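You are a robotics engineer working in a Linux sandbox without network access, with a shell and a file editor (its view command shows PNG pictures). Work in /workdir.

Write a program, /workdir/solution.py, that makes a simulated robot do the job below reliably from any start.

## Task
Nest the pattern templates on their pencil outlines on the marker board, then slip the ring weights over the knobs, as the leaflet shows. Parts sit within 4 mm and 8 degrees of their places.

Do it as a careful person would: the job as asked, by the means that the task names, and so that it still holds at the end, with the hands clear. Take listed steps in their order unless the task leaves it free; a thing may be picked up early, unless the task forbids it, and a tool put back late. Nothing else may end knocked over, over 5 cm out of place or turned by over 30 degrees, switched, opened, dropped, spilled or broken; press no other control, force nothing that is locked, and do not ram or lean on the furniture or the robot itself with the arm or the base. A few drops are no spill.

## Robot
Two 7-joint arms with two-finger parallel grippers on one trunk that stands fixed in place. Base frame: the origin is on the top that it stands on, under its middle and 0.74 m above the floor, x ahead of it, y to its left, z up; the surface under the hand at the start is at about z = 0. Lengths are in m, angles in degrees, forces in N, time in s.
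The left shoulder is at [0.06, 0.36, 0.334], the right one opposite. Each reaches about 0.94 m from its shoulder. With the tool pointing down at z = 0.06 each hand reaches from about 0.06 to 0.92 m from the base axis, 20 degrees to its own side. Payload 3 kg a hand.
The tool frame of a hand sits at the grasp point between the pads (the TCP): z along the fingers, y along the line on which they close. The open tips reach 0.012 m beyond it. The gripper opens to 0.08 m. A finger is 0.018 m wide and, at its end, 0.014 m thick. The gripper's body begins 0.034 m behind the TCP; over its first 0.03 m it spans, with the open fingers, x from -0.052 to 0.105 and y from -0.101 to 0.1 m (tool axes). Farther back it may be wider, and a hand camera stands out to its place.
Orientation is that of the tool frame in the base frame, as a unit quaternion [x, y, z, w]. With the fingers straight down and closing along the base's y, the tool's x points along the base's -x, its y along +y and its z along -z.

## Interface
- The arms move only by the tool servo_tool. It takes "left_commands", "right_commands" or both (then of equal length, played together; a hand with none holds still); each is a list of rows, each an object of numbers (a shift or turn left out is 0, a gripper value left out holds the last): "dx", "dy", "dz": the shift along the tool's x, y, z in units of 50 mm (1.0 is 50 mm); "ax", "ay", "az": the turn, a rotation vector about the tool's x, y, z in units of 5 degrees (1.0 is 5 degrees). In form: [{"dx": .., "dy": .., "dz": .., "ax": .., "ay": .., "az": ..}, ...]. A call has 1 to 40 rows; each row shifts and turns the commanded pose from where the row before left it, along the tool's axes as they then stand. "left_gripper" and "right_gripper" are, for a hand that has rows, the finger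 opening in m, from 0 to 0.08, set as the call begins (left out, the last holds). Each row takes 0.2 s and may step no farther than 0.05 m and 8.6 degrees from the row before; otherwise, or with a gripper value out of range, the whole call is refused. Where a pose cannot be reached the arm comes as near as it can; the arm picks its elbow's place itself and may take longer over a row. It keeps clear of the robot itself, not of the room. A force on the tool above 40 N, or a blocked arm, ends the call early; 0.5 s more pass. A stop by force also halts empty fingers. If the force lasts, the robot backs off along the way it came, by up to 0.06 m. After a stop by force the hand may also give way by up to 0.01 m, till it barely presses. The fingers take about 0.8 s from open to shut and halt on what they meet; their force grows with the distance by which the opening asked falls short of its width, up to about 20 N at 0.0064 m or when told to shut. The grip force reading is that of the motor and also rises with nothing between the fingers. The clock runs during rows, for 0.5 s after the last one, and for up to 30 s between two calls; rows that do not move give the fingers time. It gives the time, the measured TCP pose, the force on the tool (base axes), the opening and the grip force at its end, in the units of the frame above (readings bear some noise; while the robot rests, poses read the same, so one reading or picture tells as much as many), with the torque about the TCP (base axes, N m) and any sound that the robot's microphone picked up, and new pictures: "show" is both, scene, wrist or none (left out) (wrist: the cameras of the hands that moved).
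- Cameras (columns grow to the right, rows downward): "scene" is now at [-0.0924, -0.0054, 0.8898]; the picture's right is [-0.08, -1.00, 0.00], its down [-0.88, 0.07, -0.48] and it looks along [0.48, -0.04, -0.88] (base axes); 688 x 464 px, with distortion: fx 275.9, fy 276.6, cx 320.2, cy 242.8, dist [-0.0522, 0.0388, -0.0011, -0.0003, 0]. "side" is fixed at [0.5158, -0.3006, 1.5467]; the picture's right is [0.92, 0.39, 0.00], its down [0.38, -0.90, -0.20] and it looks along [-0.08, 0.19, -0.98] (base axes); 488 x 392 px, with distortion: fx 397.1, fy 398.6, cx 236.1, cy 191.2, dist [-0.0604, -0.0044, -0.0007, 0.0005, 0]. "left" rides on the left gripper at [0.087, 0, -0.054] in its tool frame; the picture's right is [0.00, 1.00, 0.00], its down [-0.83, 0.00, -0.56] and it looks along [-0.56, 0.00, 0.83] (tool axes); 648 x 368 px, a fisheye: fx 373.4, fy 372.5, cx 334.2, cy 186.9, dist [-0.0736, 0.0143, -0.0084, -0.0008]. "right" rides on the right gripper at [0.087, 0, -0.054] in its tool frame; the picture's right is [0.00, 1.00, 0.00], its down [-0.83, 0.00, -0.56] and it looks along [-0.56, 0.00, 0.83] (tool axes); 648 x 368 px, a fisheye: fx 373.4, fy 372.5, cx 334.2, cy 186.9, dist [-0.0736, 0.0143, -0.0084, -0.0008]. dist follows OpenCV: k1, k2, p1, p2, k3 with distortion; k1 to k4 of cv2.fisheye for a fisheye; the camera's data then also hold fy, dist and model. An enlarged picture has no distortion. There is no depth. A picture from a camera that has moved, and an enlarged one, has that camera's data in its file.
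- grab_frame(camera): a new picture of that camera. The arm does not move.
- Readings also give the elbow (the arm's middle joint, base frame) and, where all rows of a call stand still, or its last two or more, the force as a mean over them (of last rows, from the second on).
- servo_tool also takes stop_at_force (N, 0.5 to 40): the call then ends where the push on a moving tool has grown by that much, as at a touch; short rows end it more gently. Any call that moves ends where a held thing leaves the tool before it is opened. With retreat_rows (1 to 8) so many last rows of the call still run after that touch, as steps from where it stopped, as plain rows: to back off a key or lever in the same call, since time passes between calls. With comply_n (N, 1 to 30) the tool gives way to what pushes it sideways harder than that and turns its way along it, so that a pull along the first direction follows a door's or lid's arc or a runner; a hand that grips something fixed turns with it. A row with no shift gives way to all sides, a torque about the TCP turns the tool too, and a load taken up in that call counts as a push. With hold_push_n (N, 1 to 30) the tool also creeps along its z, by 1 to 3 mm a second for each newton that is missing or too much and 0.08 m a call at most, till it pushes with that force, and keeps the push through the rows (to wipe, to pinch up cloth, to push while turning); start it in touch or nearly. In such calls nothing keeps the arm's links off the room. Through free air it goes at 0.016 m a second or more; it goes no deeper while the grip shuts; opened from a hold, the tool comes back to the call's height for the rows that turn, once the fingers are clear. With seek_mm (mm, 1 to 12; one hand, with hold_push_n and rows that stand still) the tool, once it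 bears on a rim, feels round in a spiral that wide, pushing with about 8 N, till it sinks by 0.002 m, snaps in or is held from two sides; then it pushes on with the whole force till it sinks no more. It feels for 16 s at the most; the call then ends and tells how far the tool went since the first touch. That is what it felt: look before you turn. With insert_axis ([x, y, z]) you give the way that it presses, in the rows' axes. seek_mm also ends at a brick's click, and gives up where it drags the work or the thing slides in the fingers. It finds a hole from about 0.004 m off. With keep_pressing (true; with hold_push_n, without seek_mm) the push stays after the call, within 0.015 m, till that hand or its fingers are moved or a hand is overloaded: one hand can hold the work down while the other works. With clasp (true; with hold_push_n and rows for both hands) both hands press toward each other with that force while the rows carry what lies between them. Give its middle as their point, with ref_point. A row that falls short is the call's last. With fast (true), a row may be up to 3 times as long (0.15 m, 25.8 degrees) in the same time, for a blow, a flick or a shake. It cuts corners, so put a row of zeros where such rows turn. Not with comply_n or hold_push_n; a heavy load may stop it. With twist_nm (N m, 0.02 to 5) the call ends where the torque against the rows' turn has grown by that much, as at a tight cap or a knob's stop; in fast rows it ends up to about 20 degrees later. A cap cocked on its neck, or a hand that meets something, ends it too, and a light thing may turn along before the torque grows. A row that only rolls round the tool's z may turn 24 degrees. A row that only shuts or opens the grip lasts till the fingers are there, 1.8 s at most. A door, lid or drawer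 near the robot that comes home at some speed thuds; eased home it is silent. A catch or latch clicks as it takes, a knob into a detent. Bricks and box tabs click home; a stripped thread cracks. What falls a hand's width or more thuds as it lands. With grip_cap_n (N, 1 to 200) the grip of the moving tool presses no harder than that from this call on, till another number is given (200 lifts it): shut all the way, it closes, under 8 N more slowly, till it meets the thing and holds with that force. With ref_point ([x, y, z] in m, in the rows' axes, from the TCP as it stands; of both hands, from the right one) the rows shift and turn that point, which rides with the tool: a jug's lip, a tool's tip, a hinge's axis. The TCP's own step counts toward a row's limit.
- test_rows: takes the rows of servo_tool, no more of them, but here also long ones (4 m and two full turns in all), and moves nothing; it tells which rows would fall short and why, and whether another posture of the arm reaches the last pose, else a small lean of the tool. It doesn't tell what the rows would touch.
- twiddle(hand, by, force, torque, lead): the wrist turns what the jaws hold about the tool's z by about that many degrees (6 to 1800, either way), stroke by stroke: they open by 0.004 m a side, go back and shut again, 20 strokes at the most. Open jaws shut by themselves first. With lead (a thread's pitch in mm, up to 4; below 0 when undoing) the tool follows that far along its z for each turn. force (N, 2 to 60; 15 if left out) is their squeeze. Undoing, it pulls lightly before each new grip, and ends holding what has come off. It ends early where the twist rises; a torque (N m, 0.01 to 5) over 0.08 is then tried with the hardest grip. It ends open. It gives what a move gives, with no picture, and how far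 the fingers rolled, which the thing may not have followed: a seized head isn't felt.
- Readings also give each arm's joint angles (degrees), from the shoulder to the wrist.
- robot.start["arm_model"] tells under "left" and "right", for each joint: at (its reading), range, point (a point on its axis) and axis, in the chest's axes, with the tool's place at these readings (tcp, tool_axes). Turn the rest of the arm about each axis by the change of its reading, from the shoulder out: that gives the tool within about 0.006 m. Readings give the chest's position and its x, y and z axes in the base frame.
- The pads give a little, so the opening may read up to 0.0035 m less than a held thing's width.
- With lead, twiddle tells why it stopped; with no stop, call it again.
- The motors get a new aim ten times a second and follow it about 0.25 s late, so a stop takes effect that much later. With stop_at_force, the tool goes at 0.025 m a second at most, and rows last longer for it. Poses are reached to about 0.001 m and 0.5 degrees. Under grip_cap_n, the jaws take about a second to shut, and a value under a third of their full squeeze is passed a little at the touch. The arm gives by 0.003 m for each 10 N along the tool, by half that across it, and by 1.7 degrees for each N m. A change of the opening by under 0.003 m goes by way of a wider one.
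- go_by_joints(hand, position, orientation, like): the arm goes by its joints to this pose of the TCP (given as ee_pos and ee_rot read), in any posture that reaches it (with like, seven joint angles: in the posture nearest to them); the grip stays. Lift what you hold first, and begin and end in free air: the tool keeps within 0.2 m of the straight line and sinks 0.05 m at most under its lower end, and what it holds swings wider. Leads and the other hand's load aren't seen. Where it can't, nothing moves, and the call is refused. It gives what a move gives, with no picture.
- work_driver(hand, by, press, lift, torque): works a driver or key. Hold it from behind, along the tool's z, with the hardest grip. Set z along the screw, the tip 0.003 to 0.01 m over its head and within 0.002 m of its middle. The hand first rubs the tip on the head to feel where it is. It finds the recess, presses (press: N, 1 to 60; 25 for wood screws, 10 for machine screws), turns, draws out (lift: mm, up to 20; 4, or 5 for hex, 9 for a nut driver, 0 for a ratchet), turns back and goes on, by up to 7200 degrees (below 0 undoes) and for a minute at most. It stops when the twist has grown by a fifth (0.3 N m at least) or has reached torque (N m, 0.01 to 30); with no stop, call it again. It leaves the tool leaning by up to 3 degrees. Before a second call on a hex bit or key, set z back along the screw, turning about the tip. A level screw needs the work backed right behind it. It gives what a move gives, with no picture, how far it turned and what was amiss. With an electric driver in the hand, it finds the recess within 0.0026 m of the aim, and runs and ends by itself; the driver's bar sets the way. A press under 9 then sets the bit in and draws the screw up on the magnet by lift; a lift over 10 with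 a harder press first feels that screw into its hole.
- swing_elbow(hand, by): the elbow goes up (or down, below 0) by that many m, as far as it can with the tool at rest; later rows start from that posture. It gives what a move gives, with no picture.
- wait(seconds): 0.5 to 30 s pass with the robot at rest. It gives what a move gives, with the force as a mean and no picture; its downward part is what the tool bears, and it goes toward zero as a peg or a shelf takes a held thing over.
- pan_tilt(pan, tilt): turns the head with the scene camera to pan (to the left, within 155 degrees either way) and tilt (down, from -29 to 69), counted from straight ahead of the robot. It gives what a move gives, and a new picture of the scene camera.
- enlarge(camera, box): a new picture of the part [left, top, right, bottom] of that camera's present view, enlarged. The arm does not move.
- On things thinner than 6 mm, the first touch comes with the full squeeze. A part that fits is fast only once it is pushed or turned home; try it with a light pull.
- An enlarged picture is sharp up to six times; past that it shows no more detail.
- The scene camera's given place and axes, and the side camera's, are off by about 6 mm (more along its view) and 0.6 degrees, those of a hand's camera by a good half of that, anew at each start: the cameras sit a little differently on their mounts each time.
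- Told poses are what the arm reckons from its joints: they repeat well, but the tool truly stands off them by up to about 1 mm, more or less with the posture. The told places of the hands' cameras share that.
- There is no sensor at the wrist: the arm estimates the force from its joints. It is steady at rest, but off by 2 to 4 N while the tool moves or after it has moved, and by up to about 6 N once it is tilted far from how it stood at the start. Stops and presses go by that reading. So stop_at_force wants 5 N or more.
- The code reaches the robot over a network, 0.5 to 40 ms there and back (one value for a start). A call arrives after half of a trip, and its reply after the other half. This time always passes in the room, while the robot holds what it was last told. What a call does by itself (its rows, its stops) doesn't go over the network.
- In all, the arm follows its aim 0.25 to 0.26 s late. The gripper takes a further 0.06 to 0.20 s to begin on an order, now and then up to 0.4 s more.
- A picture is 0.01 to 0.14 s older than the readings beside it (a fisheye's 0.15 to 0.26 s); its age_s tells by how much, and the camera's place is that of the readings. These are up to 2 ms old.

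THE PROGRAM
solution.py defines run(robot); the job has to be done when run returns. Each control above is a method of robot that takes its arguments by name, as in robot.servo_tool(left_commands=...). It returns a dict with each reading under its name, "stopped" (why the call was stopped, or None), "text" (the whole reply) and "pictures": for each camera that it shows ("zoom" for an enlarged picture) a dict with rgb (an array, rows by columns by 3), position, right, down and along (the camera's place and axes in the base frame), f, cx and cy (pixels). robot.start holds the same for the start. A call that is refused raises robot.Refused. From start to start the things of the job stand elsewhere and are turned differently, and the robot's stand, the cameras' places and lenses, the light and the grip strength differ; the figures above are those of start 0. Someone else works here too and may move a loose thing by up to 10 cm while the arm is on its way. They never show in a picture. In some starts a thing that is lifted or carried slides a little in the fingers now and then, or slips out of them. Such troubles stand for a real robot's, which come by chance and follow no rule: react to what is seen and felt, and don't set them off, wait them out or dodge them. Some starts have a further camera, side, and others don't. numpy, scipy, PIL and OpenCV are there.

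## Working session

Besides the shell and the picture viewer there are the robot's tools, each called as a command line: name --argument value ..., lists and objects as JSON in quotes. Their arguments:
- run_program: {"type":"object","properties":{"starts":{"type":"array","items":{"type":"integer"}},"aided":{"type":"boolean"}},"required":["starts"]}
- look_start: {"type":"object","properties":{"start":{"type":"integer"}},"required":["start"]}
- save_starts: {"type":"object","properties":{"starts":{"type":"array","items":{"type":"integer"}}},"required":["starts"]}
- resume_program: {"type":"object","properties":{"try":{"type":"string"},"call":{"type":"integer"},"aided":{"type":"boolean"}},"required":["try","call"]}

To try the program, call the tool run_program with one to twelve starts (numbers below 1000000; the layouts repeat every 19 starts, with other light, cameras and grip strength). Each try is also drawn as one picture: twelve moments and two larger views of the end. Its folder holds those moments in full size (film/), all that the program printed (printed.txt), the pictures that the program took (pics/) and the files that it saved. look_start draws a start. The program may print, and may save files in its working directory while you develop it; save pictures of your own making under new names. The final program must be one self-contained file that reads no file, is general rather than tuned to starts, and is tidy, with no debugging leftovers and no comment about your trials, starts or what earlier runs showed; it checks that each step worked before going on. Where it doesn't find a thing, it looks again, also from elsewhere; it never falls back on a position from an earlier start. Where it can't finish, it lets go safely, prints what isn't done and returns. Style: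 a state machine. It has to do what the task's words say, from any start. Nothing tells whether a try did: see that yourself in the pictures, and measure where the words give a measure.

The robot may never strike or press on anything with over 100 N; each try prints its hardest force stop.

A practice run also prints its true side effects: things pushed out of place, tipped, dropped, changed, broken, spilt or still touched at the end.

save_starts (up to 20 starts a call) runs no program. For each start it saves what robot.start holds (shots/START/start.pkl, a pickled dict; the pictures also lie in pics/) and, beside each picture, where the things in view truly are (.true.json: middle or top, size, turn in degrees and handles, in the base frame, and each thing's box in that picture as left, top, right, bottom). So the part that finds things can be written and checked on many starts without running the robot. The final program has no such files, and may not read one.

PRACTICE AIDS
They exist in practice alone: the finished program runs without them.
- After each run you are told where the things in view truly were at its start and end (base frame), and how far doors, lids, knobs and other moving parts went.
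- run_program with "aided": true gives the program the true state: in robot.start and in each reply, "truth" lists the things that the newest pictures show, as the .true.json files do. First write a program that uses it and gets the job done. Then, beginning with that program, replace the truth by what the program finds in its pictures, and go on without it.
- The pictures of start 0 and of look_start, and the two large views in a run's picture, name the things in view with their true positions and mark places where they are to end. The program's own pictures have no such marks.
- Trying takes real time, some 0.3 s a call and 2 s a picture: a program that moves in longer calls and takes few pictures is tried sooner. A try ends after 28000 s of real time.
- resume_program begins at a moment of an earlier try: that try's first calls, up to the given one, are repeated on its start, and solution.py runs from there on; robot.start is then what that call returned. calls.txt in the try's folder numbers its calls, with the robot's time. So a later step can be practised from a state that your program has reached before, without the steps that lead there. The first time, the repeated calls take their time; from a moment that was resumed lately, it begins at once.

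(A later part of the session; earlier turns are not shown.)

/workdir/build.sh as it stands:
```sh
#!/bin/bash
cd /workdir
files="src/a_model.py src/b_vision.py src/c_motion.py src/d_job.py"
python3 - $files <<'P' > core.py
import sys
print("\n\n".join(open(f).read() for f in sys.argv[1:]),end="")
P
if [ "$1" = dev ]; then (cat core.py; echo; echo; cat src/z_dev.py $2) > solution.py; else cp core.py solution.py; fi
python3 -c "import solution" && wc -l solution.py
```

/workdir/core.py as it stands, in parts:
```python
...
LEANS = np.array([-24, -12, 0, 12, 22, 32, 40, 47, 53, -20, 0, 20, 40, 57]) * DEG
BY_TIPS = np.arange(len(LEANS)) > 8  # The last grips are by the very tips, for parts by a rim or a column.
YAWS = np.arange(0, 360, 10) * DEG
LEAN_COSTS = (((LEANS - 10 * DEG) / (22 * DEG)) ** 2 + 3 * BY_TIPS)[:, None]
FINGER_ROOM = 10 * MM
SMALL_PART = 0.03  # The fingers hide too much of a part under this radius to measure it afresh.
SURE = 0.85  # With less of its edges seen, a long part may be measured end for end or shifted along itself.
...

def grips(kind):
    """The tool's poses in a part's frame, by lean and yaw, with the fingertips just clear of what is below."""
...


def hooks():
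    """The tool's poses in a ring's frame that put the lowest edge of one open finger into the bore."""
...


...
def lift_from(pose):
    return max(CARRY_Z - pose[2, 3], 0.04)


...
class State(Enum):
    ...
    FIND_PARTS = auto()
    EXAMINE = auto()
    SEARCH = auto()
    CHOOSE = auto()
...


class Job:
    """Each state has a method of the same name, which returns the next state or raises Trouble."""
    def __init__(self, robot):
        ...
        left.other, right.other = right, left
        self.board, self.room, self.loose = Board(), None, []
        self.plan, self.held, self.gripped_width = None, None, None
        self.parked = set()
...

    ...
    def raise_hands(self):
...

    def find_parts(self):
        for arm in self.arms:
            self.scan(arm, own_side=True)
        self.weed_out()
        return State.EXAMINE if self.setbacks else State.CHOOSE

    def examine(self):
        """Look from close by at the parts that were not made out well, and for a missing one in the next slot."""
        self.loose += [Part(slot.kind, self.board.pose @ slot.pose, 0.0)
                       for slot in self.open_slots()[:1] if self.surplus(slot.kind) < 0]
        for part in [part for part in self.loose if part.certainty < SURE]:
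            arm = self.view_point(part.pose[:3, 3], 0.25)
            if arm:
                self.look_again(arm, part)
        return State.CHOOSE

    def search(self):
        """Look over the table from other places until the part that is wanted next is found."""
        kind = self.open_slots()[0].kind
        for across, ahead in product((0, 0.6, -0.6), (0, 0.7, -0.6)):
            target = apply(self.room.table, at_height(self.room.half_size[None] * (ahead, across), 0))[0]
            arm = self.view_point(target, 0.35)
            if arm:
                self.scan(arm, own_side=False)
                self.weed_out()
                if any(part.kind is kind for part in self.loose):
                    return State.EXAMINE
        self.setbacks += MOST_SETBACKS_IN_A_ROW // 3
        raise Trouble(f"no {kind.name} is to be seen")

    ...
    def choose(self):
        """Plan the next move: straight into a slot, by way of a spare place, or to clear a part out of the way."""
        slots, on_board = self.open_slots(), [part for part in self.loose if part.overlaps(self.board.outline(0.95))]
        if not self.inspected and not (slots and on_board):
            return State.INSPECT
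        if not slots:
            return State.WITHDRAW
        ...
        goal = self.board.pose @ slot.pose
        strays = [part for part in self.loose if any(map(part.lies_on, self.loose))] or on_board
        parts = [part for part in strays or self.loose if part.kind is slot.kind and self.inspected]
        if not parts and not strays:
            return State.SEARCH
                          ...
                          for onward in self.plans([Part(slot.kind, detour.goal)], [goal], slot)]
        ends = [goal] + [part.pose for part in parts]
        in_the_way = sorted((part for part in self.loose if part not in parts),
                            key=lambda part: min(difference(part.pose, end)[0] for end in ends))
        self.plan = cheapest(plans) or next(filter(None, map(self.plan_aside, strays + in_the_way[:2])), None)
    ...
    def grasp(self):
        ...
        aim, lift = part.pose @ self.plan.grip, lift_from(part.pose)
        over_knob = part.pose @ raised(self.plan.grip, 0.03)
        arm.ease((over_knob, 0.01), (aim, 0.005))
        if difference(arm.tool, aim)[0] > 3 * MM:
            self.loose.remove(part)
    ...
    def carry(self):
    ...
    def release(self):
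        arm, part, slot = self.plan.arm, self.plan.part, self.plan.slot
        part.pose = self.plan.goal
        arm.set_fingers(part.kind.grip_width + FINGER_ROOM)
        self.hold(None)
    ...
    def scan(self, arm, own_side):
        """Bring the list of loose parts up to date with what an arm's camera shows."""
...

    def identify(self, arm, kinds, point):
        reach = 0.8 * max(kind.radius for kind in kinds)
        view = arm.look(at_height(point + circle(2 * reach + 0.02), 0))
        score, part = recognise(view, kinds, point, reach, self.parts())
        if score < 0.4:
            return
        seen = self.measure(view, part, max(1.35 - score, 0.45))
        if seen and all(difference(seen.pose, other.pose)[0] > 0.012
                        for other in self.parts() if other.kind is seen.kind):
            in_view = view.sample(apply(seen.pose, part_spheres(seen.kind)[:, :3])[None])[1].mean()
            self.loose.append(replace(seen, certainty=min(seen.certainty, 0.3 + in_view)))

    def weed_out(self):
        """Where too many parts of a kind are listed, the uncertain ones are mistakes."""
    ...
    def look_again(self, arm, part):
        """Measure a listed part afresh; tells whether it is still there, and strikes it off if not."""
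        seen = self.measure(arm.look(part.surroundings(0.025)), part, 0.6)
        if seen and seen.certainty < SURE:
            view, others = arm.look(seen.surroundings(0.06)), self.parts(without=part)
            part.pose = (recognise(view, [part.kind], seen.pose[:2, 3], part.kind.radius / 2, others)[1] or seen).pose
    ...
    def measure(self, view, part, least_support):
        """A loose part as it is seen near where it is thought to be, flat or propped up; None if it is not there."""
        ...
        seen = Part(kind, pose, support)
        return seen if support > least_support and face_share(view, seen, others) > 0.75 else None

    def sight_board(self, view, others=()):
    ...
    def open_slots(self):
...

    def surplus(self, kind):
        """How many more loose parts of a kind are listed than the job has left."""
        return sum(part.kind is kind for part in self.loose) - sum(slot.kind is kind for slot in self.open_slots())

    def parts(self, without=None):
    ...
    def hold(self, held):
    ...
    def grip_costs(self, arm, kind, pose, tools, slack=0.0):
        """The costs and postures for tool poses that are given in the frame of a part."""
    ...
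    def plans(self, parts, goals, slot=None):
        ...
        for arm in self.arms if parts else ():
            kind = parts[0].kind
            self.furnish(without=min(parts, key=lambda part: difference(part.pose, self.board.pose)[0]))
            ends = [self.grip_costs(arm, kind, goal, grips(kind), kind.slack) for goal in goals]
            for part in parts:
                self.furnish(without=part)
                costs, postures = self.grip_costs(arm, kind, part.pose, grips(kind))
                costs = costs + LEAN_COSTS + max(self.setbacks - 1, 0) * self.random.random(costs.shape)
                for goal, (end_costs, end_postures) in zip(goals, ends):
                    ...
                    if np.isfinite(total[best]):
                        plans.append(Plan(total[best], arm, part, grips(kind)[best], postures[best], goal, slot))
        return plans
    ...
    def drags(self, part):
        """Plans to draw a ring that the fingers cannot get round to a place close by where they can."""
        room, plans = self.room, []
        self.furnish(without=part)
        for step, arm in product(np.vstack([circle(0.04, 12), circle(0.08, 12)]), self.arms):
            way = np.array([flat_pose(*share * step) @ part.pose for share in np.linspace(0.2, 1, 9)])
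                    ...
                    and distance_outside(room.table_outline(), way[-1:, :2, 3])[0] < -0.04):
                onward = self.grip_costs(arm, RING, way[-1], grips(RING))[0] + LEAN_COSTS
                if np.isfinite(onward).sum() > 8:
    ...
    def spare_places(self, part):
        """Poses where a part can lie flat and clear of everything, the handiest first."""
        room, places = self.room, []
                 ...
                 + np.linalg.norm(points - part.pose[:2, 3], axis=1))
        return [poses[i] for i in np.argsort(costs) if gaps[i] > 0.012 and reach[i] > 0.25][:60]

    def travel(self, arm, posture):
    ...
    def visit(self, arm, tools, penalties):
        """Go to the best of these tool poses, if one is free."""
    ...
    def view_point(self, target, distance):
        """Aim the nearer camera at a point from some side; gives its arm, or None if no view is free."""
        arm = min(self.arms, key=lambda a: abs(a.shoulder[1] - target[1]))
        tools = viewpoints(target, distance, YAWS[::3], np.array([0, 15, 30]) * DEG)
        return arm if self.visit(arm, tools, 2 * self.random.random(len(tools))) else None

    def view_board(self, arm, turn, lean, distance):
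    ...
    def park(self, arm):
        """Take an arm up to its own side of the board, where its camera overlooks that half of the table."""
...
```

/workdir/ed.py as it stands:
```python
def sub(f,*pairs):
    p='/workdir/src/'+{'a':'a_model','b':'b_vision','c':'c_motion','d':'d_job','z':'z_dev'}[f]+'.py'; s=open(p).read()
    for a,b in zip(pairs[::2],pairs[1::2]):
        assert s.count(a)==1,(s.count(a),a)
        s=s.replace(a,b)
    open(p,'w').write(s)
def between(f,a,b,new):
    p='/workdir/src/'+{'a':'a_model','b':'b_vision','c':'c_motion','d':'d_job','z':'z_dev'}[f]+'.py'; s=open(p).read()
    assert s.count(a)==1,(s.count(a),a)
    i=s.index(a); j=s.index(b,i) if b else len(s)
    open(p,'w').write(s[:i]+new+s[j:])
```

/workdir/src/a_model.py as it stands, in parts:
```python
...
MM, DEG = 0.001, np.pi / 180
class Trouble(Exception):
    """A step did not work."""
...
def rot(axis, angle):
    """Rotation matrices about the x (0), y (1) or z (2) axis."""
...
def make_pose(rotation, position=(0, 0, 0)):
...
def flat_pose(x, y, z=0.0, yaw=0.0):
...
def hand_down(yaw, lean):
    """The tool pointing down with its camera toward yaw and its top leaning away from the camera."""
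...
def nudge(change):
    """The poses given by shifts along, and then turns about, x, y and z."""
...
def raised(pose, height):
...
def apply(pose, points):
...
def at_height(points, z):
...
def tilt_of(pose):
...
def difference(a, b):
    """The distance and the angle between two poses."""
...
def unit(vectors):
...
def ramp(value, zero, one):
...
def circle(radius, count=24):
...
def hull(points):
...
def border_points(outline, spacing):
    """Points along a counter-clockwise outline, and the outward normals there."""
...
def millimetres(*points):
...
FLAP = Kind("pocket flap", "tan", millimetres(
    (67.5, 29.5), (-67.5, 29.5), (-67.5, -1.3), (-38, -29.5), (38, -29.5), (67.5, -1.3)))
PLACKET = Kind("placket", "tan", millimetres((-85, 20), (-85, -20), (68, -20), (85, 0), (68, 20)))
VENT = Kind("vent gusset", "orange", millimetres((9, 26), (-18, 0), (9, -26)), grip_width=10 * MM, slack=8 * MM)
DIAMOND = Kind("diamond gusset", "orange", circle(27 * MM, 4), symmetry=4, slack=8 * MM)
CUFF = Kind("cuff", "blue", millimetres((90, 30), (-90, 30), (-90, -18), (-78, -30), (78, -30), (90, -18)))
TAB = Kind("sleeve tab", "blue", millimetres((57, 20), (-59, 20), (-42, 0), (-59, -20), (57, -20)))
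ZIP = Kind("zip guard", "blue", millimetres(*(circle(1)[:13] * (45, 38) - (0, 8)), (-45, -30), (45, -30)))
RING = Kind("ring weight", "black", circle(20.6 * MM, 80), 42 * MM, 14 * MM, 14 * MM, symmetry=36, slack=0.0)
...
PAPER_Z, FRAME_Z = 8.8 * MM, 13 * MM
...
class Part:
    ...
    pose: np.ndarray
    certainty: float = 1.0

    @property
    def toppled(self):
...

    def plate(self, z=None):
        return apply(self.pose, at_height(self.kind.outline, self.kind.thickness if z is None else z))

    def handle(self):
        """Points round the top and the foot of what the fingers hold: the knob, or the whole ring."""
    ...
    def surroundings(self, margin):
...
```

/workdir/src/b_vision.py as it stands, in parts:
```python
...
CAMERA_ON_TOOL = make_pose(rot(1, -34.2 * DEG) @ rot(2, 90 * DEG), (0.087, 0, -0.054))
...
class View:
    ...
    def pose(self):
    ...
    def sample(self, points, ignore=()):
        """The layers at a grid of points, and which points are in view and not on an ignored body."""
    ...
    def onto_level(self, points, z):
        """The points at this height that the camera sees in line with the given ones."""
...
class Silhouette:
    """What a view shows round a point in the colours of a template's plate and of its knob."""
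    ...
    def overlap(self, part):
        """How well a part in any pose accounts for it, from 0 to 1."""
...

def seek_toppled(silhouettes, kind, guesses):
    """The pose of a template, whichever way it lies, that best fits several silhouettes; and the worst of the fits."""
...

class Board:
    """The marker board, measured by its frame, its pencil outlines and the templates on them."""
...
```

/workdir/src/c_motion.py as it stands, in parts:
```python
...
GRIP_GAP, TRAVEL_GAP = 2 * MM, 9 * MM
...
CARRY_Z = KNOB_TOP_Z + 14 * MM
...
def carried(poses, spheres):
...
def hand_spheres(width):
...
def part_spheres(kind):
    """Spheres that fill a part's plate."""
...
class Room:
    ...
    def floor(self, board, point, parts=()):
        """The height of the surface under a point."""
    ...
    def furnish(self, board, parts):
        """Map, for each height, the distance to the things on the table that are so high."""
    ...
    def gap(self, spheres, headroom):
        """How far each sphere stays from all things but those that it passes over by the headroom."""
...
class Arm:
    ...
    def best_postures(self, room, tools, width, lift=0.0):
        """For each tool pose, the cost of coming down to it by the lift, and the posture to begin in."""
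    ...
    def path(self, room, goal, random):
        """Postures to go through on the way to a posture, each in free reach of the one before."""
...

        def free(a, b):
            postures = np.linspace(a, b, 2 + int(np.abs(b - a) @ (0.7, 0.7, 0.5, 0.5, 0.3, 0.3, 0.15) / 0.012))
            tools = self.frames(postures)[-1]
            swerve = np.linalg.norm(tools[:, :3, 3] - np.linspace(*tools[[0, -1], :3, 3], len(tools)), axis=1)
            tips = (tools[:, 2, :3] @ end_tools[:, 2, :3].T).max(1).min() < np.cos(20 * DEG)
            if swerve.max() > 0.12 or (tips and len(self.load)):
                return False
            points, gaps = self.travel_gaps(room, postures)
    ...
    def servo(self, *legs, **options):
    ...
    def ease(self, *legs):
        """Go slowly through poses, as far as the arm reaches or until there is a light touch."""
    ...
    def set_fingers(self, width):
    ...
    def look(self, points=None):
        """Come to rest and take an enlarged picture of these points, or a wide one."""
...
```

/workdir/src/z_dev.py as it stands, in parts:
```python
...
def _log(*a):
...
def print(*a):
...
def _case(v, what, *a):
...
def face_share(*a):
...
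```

View /tmp/a.png

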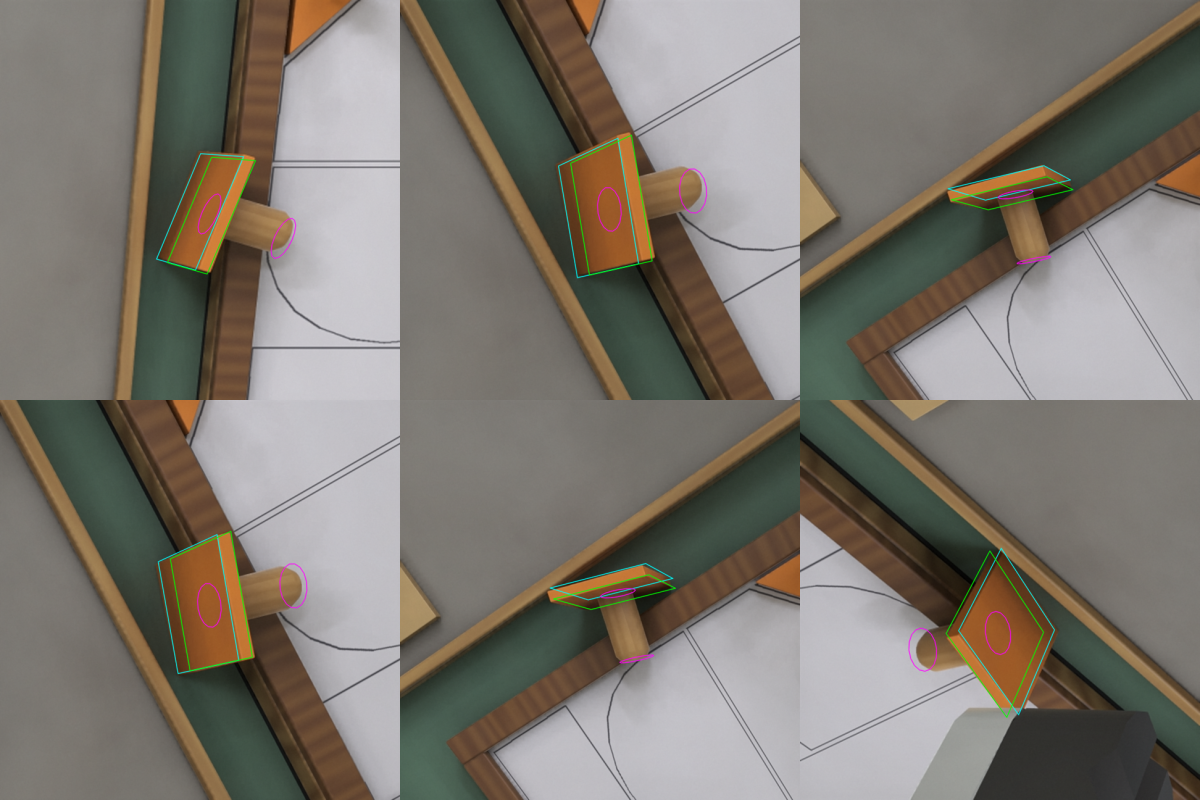

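```bash
cd /workdir && cat > /tmp/e.py <<'E'
import sys; sys.path.insert(0,'/workdir')
from ed import *
sub('a','''    def plate(self, z=None):
''','''    def uphill(self):
        """The direction within its plate in which it rises, in its own frame."""
        return unit(self.pose[2, :2])

    def slant(self):
        """How it is set down: flat or, if it has toppled, tipped so little over its lowest edge that it falls flat."""
        x, y = -self.uphill()
        reach = (self.kind.outline @ (x, y)).max()
        edge = flat_pose(reach * x, reach * y, 0, np.arctan2(y, x))
        angle = min(np.arctan2(reach, self.kind.height / 2), 45 * DEG) if self.toppled else 0.0
        return edge @ make_pose(rot(1, angle)) @ np.linalg.inv(edge)

    def plate(self, z=None):
''','''    certainty: float = 1.0
''','''    certainty: float = 1.0
    silhouettes: tuple = ()
''')
between('b','def seek_toppled(','class Board:','''def fit_silhouettes(silhouettes, kind, guesses):
    """The template, whichever way it lies, that best fits several silhouettes; the worst fit is its certainty."""
    random = np.random.default_rng(0)
    for scatter in millimetres(5, 4, 3, 2.5, 2, 1.5, 1, 0.7, 0.4, 0):
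        fits = np.array([[silhouette.overlap(Part(kind, pose)) for silhouette in silhouettes] for pose in guesses])
        best = np.argsort(-fits.sum(1))[:15]
        changes = random.normal(0, scatter / np.repeat([1, 0.7 * min(kind.radius, 0.04)], 3), (300, 6))
        guesses = np.vstack([guesses[best[:1]], guesses[np.resize(best, 300)] @ nudge(changes)])
    return Part(kind, guesses[0], fits[best[0]].min(), silhouettes)


def seek_toppled(views, kind, middle, others):
    """The best fit for a template that has fallen over near a point."""
    random, count = np.random.default_rng(len(views)), 3000
    turns = Rotation.from_euler("ZYZ", random.uniform((0, 60, 0), (360, 150, 360), (count, 3)) * DEG).as_matrix()
    guesses = make_pose(turns, random.normal(middle, 0.3 * kind.radius, (count, 3)))
    guesses[:, 2, 3] += random.uniform(0, FRAME_Z, count) - apply(guesses, at_height(kind.outline, 0))[..., 2].min(1)
    return fit_silhouettes(tuple(Silhouette(view, kind, middle, others) for view in views), kind, guesses)


''')
sub('c','''            tips = (tools[:, 2, :3] @ end_tools[:, 2, :3].T).max(1).min() < np.cos(20 * DEG)
            if swerve.max() > 0.12 or (tips and len(self.load)):
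''','''            if swerve.max() > 0.12 or (len(self.load) and tipping(tools) > tipping(end_tools) + 40 * DEG):
''','''        def free(a, b):
            postures''','''        def tipping(tools):
            """How far the hand tips in all on a way that leads through the worst of these poses."""
            return np.arccos(np.clip(tools[:, 2, :3] @ end_tools[:, 2, :3].T, -1, 1)).sum(1).max()

        def free(a, b):
            postures''')
between('d','def grips(kind):','def hooks():','''def grips(part):
    """The tool's poses in a part's frame, by lean and yaw, the fingertips just clear of what is below; their costs."""
    if part.toppled:
        return side_grips(part)
    lean, yaw = np.meshgrid(LEANS, YAWS, indexing="ij")
    poses = hand_down(yaw, lean)
    tips = 3.5 * MM if part.kind is RING else part.kind.thickness + 5 * MM
    poses[..., 2, 3] = tips + 0.010 * np.cos(lean) + 0.009 * np.abs(np.sin(lean))
    poses[BY_TIPS] = poses[BY_TIPS] @ flat_pose(0, 0, -4.5 * MM)
    return poses, ((lean - 10 * DEG) / (22 * DEG)) ** 2 + 3 * BY_TIPS[:, None]


def side_grips(part):
    """The tool's poses in a toppled template's frame that take the knob as it lies, clear of the plate; their costs."""
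    grids = np.meshgrid(np.arange(-16, 60, 8) * DEG, (1, -1), millimetres(18, 22), millimetres(0, 3, 5.5, 8))
    lean, side, along, above = (grid.reshape(-1, 1) for grid in grids)
    poses = hand_down(np.arctan2(*part.uphill()[::-1]) + np.pi * (side > 0), side * (tilt_of(part.pose) - lean))
    poses[..., :3, 3] = along[..., None] * (0, 0, 1) + above[..., None] * part.pose[2, :3]
    hand = carried(poses, hand_spheres(part.kind.grip_width + FINGER_ROOM))
    over_edge = apply(part.pose, hand[..., :3])[..., 2] - part.plate(0)[:, 2].max()
    gaps = (np.maximum(hand[..., 2] - part.kind.thickness, over_edge) - hand[..., 3]).min(-1)
    return poses, np.where(gaps > GRIP_GAP, (above / (4 * MM)) ** 2 + ramp(gaps, 5 * MM, GRIP_GAP), np.inf)


''')
between('d','    def identify(self','    def weed_out','''    def identify(self, arm, kinds, point):
        reach = 0.8 * max(kind.radius for kind in kinds)
        view = arm.look(at_height(point + circle(2 * reach + 0.02), 0))
        score, part = recognise(view, kinds, point, reach, self.parts())
        seen = self.measure(view, part, max(1.35 - score, 0.45)) if score > 0.4 else None
        if not seen or seen.certainty < SURE:
            self.unexplained.append((kinds, view.onto_level(np.r_[point, 8 * MM], 0.02), view))
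        if seen and all(difference(seen.pose, other.pose)[0] > 0.012
                        for other in self.parts() if other.kind is seen.kind):
            in_view = view.sample(apply(seen.pose, part_spheres(seen.kind)[:, :3])[None])[1].mean()
            self.loose.append(replace(seen, certainty=min(seen.certainty, 0.3 + in_view)))

''')
sub('d','''LEAN_COSTS = (((LEANS - 10 * DEG) / (22 * DEG)) ** 2 + 3 * BY_TIPS)[:, None]
''','',
'''    return max(CARRY_Z - pose[2, 3], 0.04)
''','''    return max(CARRY_Z - pose[2, 3], 0.04) + 0.02 * (1 - pose[2, 2])
''',
'''    EXAMINE = auto()
''','''    FIND_TOPPLED = auto()
    EXAMINE = auto()
''',
'''        self.board, self.room, self.loose = Board(), None, []
''','''        self.board, self.room = Board(), None
        self.loose, self.unexplained = [], []
''',
'''    def find_parts(self):
        for arm in self.arms:
            self.scan(arm, own_side=True)
        self.weed_out()
        return State.EXAMINE if self.setbacks else State.CHOOSE
''','''    def find_parts(self):
        self.loose, self.unexplained = [part for part in self.loose if not part.toppled], []
        for arm in self.arms:
            self.scan(arm, own_side=True)
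        self.weed_out()
        return State.FIND_TOPPLED if self.setbacks else State.CHOOSE

    def find_toppled(self):
        """Look from several sides at unexplained patches that have the colour of a missing template."""
        while self.unexplained:
            kinds, middle, *views = self.unexplained.pop(0)
            kinds = [kind for kind in kinds if kind is not RING and self.surplus(kind, SURE) < 0]
            known = [part for part in self.parts() if part.certainty >= SURE]
            while kinds:
                part = max((seek_toppled(views, kind, middle, known) for kind in kinds), key=lambda fit: fit.certainty)
                middle, likely = part.pose[:3, 3], part.toppled and part.certainty > 0.55
                if likely and len(views) == 3:
                    self.loose = [other for other in self.loose if other in known
                                  or difference(other.pose, part.pose)[0] > part.kind.radius]
                    self.loose.append(replace(part, certainty=SURE))
                arm = likely and len(views) < 3 and self.view_point(middle, 0.22)
                if not arm:
                    break
                views.append(arm.look(part.surroundings(0.04)))
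        return State.EXAMINE
''',
'''                if any(part.kind is kind for part in self.loose):
                    return State.EXAMINE
''','''                if any(part.kind is kind for part in self.loose):
                    return State.FIND_TOPPLED
''',
'''        if not self.inspected and not (slots and on_board):
            return State.INSPECT
''','''        toppled = [part for part in self.loose if part.toppled]
        if not self.inspected and not (slots and on_board + toppled):
            return State.INSPECT
''',
'''        strays = [part for part in self.loose if any(map(part.lies_on, self.loose))] or on_board
        parts = [part for part in strays or self.loose if part.kind is slot.kind and self.inspected]
''','''        strays = toppled or [part for part in self.loose if any(map(part.lies_on, self.loose))] or on_board
        parts = [part for part in strays or self.loose if part.kind is slot.kind and self.inspected and not toppled]
''',
'''        ends = [goal] + [part.pose for part in parts]
        in_the_way = sorted((part for part in self.loose if part not in parts),
''','''        ends = [goal] + [part.pose for part in parts + toppled]
        in_the_way = sorted((part for part in self.loose if part not in parts + toppled),
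''',
'''        over_knob = part.pose @ raised(self.plan.grip, 0.03)
        arm.ease((over_knob, 0.01), (aim, 0.005))
''','''        off_knob = flat_pose(*0.05 * part.uphill()) if part.toppled else flat_pose(0, 0, 0.03)
        arm.ease((part.pose @ off_knob @ self.plan.grip, 0.01), (aim, 0.005))
''',
'''        part.pose = self.plan.goal
''','''        part.pose = self.plan.goal @ np.linalg.inv(part.slant())
''',
'''        seen = self.measure(arm.look(part.surroundings(0.025)), part, 0.6)
        if seen and seen.certainty < SURE:
''','''        measure = self.measure_toppled if part.toppled else self.measure
        seen = measure(arm.look(part.surroundings(0.025)), part, 0.5 if part.toppled else 0.6)
        if seen and seen.certainty < SURE:
''',
'''        return seen if support > least_support and face_share(view, seen, others) > 0.75 else None
''','''        return seen if support > least_support and face_share(view, seen, others) > 0.75 and not seen.toppled else None

    def measure_toppled(self, view, part, least_fit):
        silhouette = Silhouette(view, part.kind, part.pose[:3, 3], self.parts(without=part))
        seen = fit_silhouettes((*part.silhouettes, silhouette), part.kind, part.pose[None])
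        return replace(seen, certainty=SURE) if seen.certainty > least_fit else None
''',
'''    def surplus(self, kind):
        """How many more loose parts of a kind are listed than the job has left."""
        return sum(part.kind is kind for part in self.loose) - sum(slot.kind is kind for slot in self.open_slots())
''','''    def surplus(self, kind, least_certainty=0.0):
        """How many more loose parts of a kind are listed than the job has left."""
        return (sum(part.kind is kind and part.certainty >= least_certainty for part in self.loose)
                - sum(slot.kind is kind for slot in self.open_slots()))
''',
'''            kind = parts[0].kind
''','''            kind, (tools, awkwardness) = parts[0].kind, grips(parts[0])
''',
'goal, grips(kind), kind.slack)','goal, tools, kind.slack)',
'part.pose, grips(kind))','part.pose, tools)',
'costs + LEAN_COSTS + max','costs + awkwardness + max',
'grips(kind)[best]','tools[best]',
'''        room, plans = self.room, []
        self.furnish(without=part)
        for step''','''        room, plans, (tools, awkwardness) = self.room, [], grips(part)
        self.furnish(without=part)
        for step''',
'way[-1], grips(RING))[0] + LEAN_COSTS','way[-1], tools)[0] + awkwardness',
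'return [poses[i] for i in np.argsort(costs)','return [poses[i] @ part.slant() for i in np.argsort(costs)',
'''"""Poses where a part can lie flat and clear of everything, the handiest first."""''','''"""Poses to set a part down in where it lies clear of everything, the handiest first."""''',
'''"""Aim the nearer camera at a point from some side; gives its arm, or None if no view is free."""''','''"""Aim the nearer camera at a point from a new side; gives its arm, or None if no view is free."""''',
'''        return arm if self.visit(arm, tools, 2 * self.random.random(len(tools))) else None
''','''        novelty = np.linalg.norm((tools - arm.tool) @ CAMERA_ON_TOOL[:, 2], axis=1)
        return arm if self.visit(arm, tools, 2 * self.random.random(len(tools)) + 3 * ramp(novelty, 0.6, 0)) else None
''')
E
python3 /tmp/e.py && cat > src/x_topple.py <<'E'
# ---- practice only: lay chosen templates on their side
import zlib as _z
_X = dict(done=set(), kinds=(VENT, DIAMOND), rng=None, upto=5)
def _due(job):
    sl = job.open_slots()[:1]
    return sl and sl[0].kind in _X['kinds'] and id(sl[0]) not in _X['done']
_g0 = grips
def grips(part):
    t, c = _g0(part)
    if _X.get('steep') and not part.toppled: c = 3 * np.abs(LEANS / DEG - 53)[:, None] / 10 + 10 * BY_TIPS[:, None] + 0 * c - 3
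    return t, c
_ch0 = Job.choose
def _choose(s):
    if len(s.board.slots) - len(s.open_slots()) >= _X['upto']: return State.WITHDRAW
    _X['steep'] = _due(s); return _ch0(s)
Job.choose = _choose
_c0 = Job.carry
def _carry(s):
    if not (_due(s) and s.plan.part.kind is s.open_slots()[0].kind): return _c0(s)
    slot = s.open_slots()[0]; _X['done'].add(id(slot)); arm, part = s.plan.arm, s.plan.part
    rng = _X['rng'] = _X['rng'] or np.random.default_rng(_z.crc32(s.robot.start['pictures']['left']['rgb'].tobytes()))
    s.furnish(without=part); grip = np.linalg.inv(s.held); goal = (s.board.pose @ slot.pose)[:2, 3]
    for _ in range(30):
        u = rng.uniform(0.15, 0.9); xy = part.pose[:2, 3] * (1 - u) + goal * u + rng.normal(0, 0.02, 2)
        lean = np.arcsin(grip[2, 0]) - 97 * DEG
        tools = hand_down(YAWS, lean + 0 * YAWS); tools[:, :2, 3] = xy
        for z in np.arange(0.03, 0.07, 0.005):
            tools[:, 2, 3] = z
            costs, post = arm.best_postures(s.room, tools, 0.03, 0.07)
            costs[s.room.gap(carried(tools, arm.load), 0.003).min(1) < 0.003] = np.inf
            if costs.min() < 6: break
        else: continue
        k = np.argmin(costs + 4 * rng.random(len(costs)))
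        s.travel(arm, post[k]); arm.ease((tools[k], 0.005)); arm.set_fingers(0.03); arm.servo((raised(arm.tool, 0.07), 0.008))
        s.loose.remove(part); s.hold(None)
        raise Trouble(f'PRACTICE laid {part.kind.name} down at {xy}')
    return _c0(s)
Job.carry = _carry
E
cat >> src/z_dev.py <<'E'
_fsil = fit_silhouettes
def fit_silhouettes(sil, kind, guesses):
    p = _fsil(sil, kind, guesses)
    for x in sil: _case(x.view, 'rec', 'sil', kind.name, p.pose, [y.view.n for y in sil])
    _log(f'    measure SIL {[x.view.n for x in sil]} {kind.name}', [round(float(x.overlap(p)), 2) for x in sil], (p.pose @ (0, 0, .015, 1))[:3] * 1000, f'tilt {tilt_of(p.pose)/DEG:.0f} head {np.degrees(np.arctan2(p.pose[1,2], p.pose[0,2])):.0f}')
    return p
E
./build.sh dev src/x_topple.py && awk 'length>120' src/[a-d]*.py; grep -n "grips(" tplan.py t*.py | head; cat tplan.py | head -60
```

```text
2157 solution.py
# offline planning test on true layouts
import sys,time,os
from core import *
from dev import *
from truth import truth
np.set_printoptions(precision=3,suppress=True,linewidth=170)
class Fake:
    class Refused(Exception): pass
def room_of(s,d):
    f=f'/tmp/room{s}.pkl'
    if not os.path.exists(f):
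        cams={k:Camera(d['pictures'][k]) for k in('left','right')}
        V=[View(load(f'{sdir(s)}/pics/00{i}_zoom.png'),cams[k],.08) for i,k in((3,'left'),(4,'right'))]
        top=TopView(V,(.35,0),.9,.004)
        table,half=find_table(top); on=top.inside(apply(table,at_height(rectangle(*half),0)))
        b=find_board(top,on); free=on&~top.inside(apply(b,at_height(BOARD_OUTSIDE,0)))
        L=find_leaflet(V,top,table,free); free&=~top.inside(apply(L,at_height(LEAFLET_FOOT,0)))
        R=Room(table,half,L,find_trays(V,top,free))
        t2=TopView(V[1:],(.35,-.3),.5,.0025,flat_pose(0,0,.01),[R.leaflet_corners()])
        rings=[b.mean(0) for b in t2.blobs((t2.colour('black')>.5)&t2.inside(R.table_outline())&(R.fixtures_gap(at_height(t2.points,0))>0.01)&(t2.points[...,1]<table[1,3]),.025)]
        pickle.dump((table,half,L,R.trays,rings),open(f,'wb'))
    *a,rings=pickle.load(open(f,'rb'))
    return Room(*a),rings
def setup(s):
    r=Fake(); r.start=d=pickle.load(open(f'shots/{s}/start.pkl','rb'))
    J=Job(r); J.room,rings=room_of(s,d)
    for t in truth(s):
        P=flat_pose(*t['centre'][:2],t['foot_top_z'][0],t['yaw']*DEG)
        if 'marker' in t['name']: J.board.pose=P; continue
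        k=[k for k in KINDS if t['name'].startswith(k.name)][0]
        J.loose.append(Part(k,P@flat_pose({VENT:.0045,TAB:.001}.get(k,0),0)))
    for p in rings:
        if all(np.linalg.norm(x.pose[:2,3]-p)>.04 for x in J.loose) and sum(x.kind is RING for x in J.loose)<5 and np.hypot(*p)>.09: J.loose.append(Part(RING,flat_pose(*p,J.room.floor(J.board.pose,p))))
    return J
hops=[]
def go(s,q): s.posture=np.array(q); s.tool=s.frames(s.posture)[-1]; hops.append(s.tool[2,3])
Arm.go=go
Arm.set_fingers=lambda s,w: setattr(s,'width',w)
Arm.servo=lambda s,*a,**k: None
if __name__=='__main__':
  for s in map(int,sys.argv[1:]):
    J=setup(s); J.raise_hands(); J.parked=set(); J.furnish()
    for a in J.arms: J.park(a)
    print('=== start',s,[np.degrees(a.posture).round() for a in J.arms],[a.tool[:3,3] for a in J.arms])
    for it in range(25):
        t0=time.time(); hops.clear()
        try:
            st=J.choose()
            if st is State.SEARCH: print('missing',J.open_slots()[0].kind.name); sl=J.open_slots()[0]; sl.seat=sl.pose; continue
            if st is not State.APPROACH: break
            p=J.plan; t1=time.time()
            J.furnish(); p.arm.width=p.part.kind.grip_width+FINGER_ROOM; J.travel(p.arm,p.posture); h1=list(hops); hops.clear()
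            p.arm.width=p.part.kind.grip_width; J.hold(np.linalg.inv(p.grip)); J.carry(); J.hold(None)
            if p.cost>3 or not p.slot or max(hops)>.16 or time.time()-t0>8 or len(sys.argv)==2:
                print(f'{p.part.kind.name[:7]:8}{p.arm.side[0]} {p.part.pose[:2,3]} cost {p.cost:.1f} lean {np.degrees(np.arcsin(p.grip[2,0])):.0f}','slot' if p.slot else f'SPARE {p.goal[:2,3]}',np.degrees(p.posture).round().astype(int),np.degrees(p.arm.posture).round().astype(int),len(h1),np.array(hops).round(2),f'{t1-t0:.1f} {time.time()-t1:.1f}')
            if p.slot: p.slot.seat=p.slot.pose; J.loose.remove(p.part)
            else: p.part.pose=p.goal
        except Trouble as e:
            sl=J.open_slots()[0]; print('TROUBLE',e,[x.pose[:2,3] for x in J.loose if x.kind is sl.kind]); sl.seat=sl.pose
            if J.plan: J.hold(None)
```

```bash
cd /workdir && cat > /tmp/e.py <<'E'
import sys; sys.path.insert(0,'/workdir')
from ed import *
sub('d','''        self.loose, self.unexplained = [part for part in self.loose if not part.toppled], []
''','''        self.loose = [part for part in self.loose if not part.toppled]
''','''        if not seen or seen.certainty < SURE:
''','''        if self.setbacks and not (seen and seen.certainty >= SURE):
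''')
E
python3 /tmp/e.py; ./build.sh dev src/x_topple.py; ls /tmp/room*.pkl | wc -l; cat > ttop2.py <<'E'
from tplan import *
rng=np.random.default_rng(int(sys.argv[1])); KS={'small':(VENT,DIAMOND),'big':(FLAP,PLACKET,CUFF,TAB,ZIP)}[sys.argv[2]]
def lying(kind):
    h=hull(kind.outline); p,n=border_points(h.astype(float),1.0); e=np.sum(p*n,1); ok=np.nonzero(np.abs(e)<0.031)[0]; i=rng.choice(ok); n=n[i]*np.sign(e[i]); e=abs(e[i])
    t=np.pi/2+np.arctan2(e-kind.grip_width/2,.025)
    P=make_pose(rot(2,rng.uniform(0,7))@rot(1,t)@rot(2,-np.arctan2(n[1],n[0])))
    P[2,3]=-Part(kind,P).plate()[:,2].min(); return P
for s in map(int,sys.argv[3:]):
    J=setup(s); J.raise_hands(); J.parked=set(); J.furnish()
    for a in J.arms: J.park(a)
    for it in range(8):
        part=[p for p in J.loose if p.kind in KS]; part=part[rng.integers(len(part))]; old=part.pose
        J.furnish(without=part)
        while 1:
            u=rng.random(); xy=old[:2,3]*u+(1-u)*J.board.pose[:2,3]+rng.normal(0,.02,2)
            part.pose=flat_pose(*xy,J.room.floor(J.board.pose,xy))@lying(part.kind)
            if J.room.gap(carried(raised(part.pose,.002),part_spheres(part.kind)),0).min()>-.001 and J.room.gap(at_height(part.handle()+(0,0,.002),.001),0).min()>0: break
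        t0=time.time(); tl=tilt_of(part.pose)/DEG; msg=f'{s} {part.kind.name[:6]} {xy} tilt {tl:.0f} head {np.degrees(np.arctan2(part.pose[1,2],part.pose[0,2])):.0f} grips {np.isfinite(grips(part)[1]).sum()}'
        J.furnish(without=part); T,c=grips(part); msg+=str([int(np.isfinite(J.grip_costs(a,part.kind,part.pose,T)[0]+c).sum()) for a in J.arms])
        try:
            J.choose(); p=J.plan
            if p.part is not part: raise Trouble('other')
            J.furnish(); p.arm.width=p.part.kind.grip_width+FINGER_ROOM; J.travel(p.arm,p.posture); hops.clear()
            l0=np.degrees(np.arcsin((part.pose@p.grip)[2,0])); l1=np.degrees(np.arcsin((p.goal@p.grip)[2,0]))
            p.arm.width=p.part.kind.grip_width; J.hold(np.linalg.inv(p.grip)); J.carry(); J.hold(None)
            print(msg,f'cost {p.cost:.1f} lean {l0:.0f} {l1:.0f} above {np.hypot(*p.grip[:2,3])*1000:.0f}',np.array(hops).round(2),f'{time.time()-t0:.0f}s')
        except Trouble as e:
            print(msg,'TROUBLE',e)
            if J.plan: J.hold(None)
        part.pose=old
E
(python3 ttop2.py 0 small 3 8 > /tmp/o1 2>&1 &  python3 ttop2.py 1 big 5 9 > /tmp/o2 2>&1; wait); cat /tmp/o1 /tmp/o2
```

```text
2157 solution.py
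18
3 vent g [ 0.445 -0.505] tilt 107 head 15 grips 62[0, 9] cost 6.2 lean 32 -35 above 8 [0.09] 2s
3 vent g [ 0.324 -0.488] tilt 107 head -67 grips 62[0, 8] cost 5.7 lean 32 -35 above 8 [0.09] 2s
3 diamon [ 0.318 -0.152] tilt 116 head 170 grips 48[10, 8] cost 6.6 lean -24 47 above 5 [0.11 0.12 0.09 0.09] 5s
3 diamon [ 0.368 -0.114] tilt 116 head -113 grips 48[11, 12] cost 4.1 lean 32 -39 above 5 [0.11 0.1  0.09] 4s
3 vent g [ 0.319 -0.275] tilt 107 head -99 grips 62[0, 16] cost 12.5 lean -24 43 above 5 [0.1  0.11 0.09] 4s
3 vent g [ 0.356 -0.241] tilt 99 head 15 grips 80[32, 32] cost 4.6 lean -16 52 above 3 [0.1  0.08] 3s
3 vent g [ 0.33  -0.473] tilt 107 head -8 grips 62[0, 0] TROUBLE other
3 diamon [ 0.324 -0.185] tilt 116 head -41 grips 48[11, 11] cost 4.8 lean 48 -23 above 5 [0.11 0.09] 2s
8 vent g [ 0.353 -0.14 ] tilt 107 head 36 grips 62[8, 8] cost 4.9 lean 40 -27 above 8 [0.12 0.1  0.09] 3s
8 vent g [ 0.31  -0.207] tilt 107 head 18 grips 62[8, 8] cost 7.5 lean -32 35 above 8 [0.09 0.09] 2s
8 diamon [ 0.342 -0.085] tilt 116 head 177 grips 48[10, 10] cost 7.5 lean -24 47 above 5 [0.11 0.09] 3s
8 vent g [ 0.296 -0.304] tilt 99 head 39 grips 80[0, 0] TROUBLE other
8 vent g [ 0.369 -0.16 ] tilt 99 head 28 grips 80[8, 8] cost 5.2 lean -16 52 above 8 [0.11 0.09] 2s
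8 vent g [ 0.379 -0.648] tilt 107 head 93 grips 62[0, 7] cost 8.2 lean -16 51 above 8 [0.11 0.11 0.1  0.09 0.09] 7s
8 vent g [ 0.204 -0.547] tilt 107 head -114 grips 62[0, 4] cost 9.7 lean -32 35 above 8 [0.09] 2s
8 vent g [ 0.204 -0.53 ] tilt 107 head 138 grips 62[0, 0] TROUBLE other
5 pocket [0.237 0.525] tilt 132 head 125 grips 0[0, 0] TROUBLE other
5 sleeve [ 0.366 -0.26 ] tilt 117 head 111 grips 44[7, 7] cost 4.6 lean 48 -24 above 5 [0.12 0.14 0.1 ] 11s
5 pocket [0.346 0.447] tilt 132 head -110 grips 0[0, 0] TROUBLE other
5 pocket [0.279 0.425] tilt 132 head -148 grips 0[0, 0] TROUBLE other
5 sleeve [0.338 0.108] tilt 117 head -122 grips 44[10, 10] cost 6.1 lean 40 -32 above 5 [0.13 0.13 0.11 0.1 ] 8s
5 sleeve [0.354 0.113] tilt 117 head 77 grips 44[11, 11] TROUBLE no free way for the right arm
5 sleeve [ 0.373 -0.226] tilt 117 head 3 grips 44[4, 12] cost 5.0 lean 48 -24 above 5 [0.16 0.1 ] 3s
5 sleeve [ 0.383 -0.212] tilt 117 head 10 grips 44[0, 0] TROUBLE other
9 pocket [0.282 0.186] tilt 132 head 25 grips 0[0, 0] TROUBLE other
9 sleeve [ 0.374 -0.274] tilt 117 head -83 grips 44[0, 8] cost 5.7 lean -32 40 above 5 [0.12 0.1 ] 2s
9 pocket [0.256 0.217] tilt 132 head 169 grips 0[0, 0] TROUBLE other
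9 pocket [0.266 0.193] tilt 132 head -98 grips 0[0, 0] TROUBLE other
9 pocket [0.354 0.26 ] tilt 132 head -80 grips 0[0, 0] TROUBLE other
9 sleeve [0.31  0.073] tilt 117 head -177 grips 44[4, 8] cost 8.6 lean -24 48 above 5 [0.12 0.12 0.1 ] 5s
9 pocket [0.332 0.217] tilt 132 head 118 grips 0[0, 0] TROUBLE other
9 zip gu [ 0.511 -0.191] tilt 132 head -109 grips 0[0, 0] TROUBLE other
```

```bash
cd /workdir && cat > /tmp/q.py <<'E'
import sys; sys.path.insert(0,'/workdir'); sys.argv=['',0,'big']
exec(open('/workdir/ttop2.py').read())
for k in (FLAP,DIAMOND):
    part=Part(k,lying(k)); T,c=side_grips(part); print(tilt_of(part.pose)/DEG,part.pose[:3,3],part.plate(0)[:,2].max(),part.toppled)
    hand = carried(T, hand_spheres(part.kind.grip_width + FINGER_ROOM))
    over_edge = apply(part.pose, hand[..., :3])[..., 2] - part.plate(0)[:, 2].max()
    g = (np.maximum(hand[..., 2] - part.kind.thickness, over_edge) - hand[..., 3])
    print((g.min(-1)*1000).round().reshape(2,10,2,4)[:,:,:,2].transpose(0,2,1)); print(g.argmin(-1).reshape(2,10,2,4)[:,:,1,2]); print(np.isfinite(c).sum())
print(hand_spheres(.024)[[32,39,45,50,52,56,66,68,69,70,75]])
E
python3 /tmp/q.py
```

```text
131.98721272223176 [0.    0.    0.025] 0.0465302134108528 True
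[[[-14. -13. -12. -11. -11.  -8.  -6.  -2.  -8.  -4.]
  [-14. -13. -11.  -9.  -9.  -6.  -2.  -4.  -6.  -2.]]

 [[-14. -13. -12. -11. -11.  -8.  -6.  -2.  -8.  -4.]
  [-14. -13. -11.  -9.  -9.  -6.  -2.  -4.  -6.  -2.]]]
[[73 73 73 73 74 74 74 32 32 50]
 [91 91 91 91 92 92 92 32 32 50]]
0
115.81190922478991 [0.    0.    0.019] 0.03611577932338686 True
[[[-10.  -9.  -7.  -5.  -3.  -1.   0.   1.   0.  -0.]
  [ -7.  -5.  -4.  -3.   0.   3.   4.   5.   4.   4.]]

 [[-10.  -9.  -7.  -5.  -3.  -1.   0.   1.   0.  -0.]
  [ -7.  -5.  -4.  -3.   0.   3.   4.   5.   4.   4.]]]
[[73 73 73 73 73 74 69 69 66 66]
 [91 91 91 91 91 92 87 87 84 84]]
48
[[ 0.    -0.078 -0.072  0.028]
 [ 0.    -0.075 -0.095  0.032]
 [ 0.    -0.07  -0.13   0.037]
 [ 0.     0.    -0.13   0.048]
 [-0.043 -0.007 -0.061  0.013]
 [-0.043  0.007 -0.071  0.013]
 [-0.005 -0.016  0.006  0.004]
 [-0.005 -0.023  0.006  0.004]
 [-0.005 -0.021 -0.002  0.006]
 [-0.005 -0.023 -0.007  0.006]
 [-0.005  0.016  0.006  0.004]]
```

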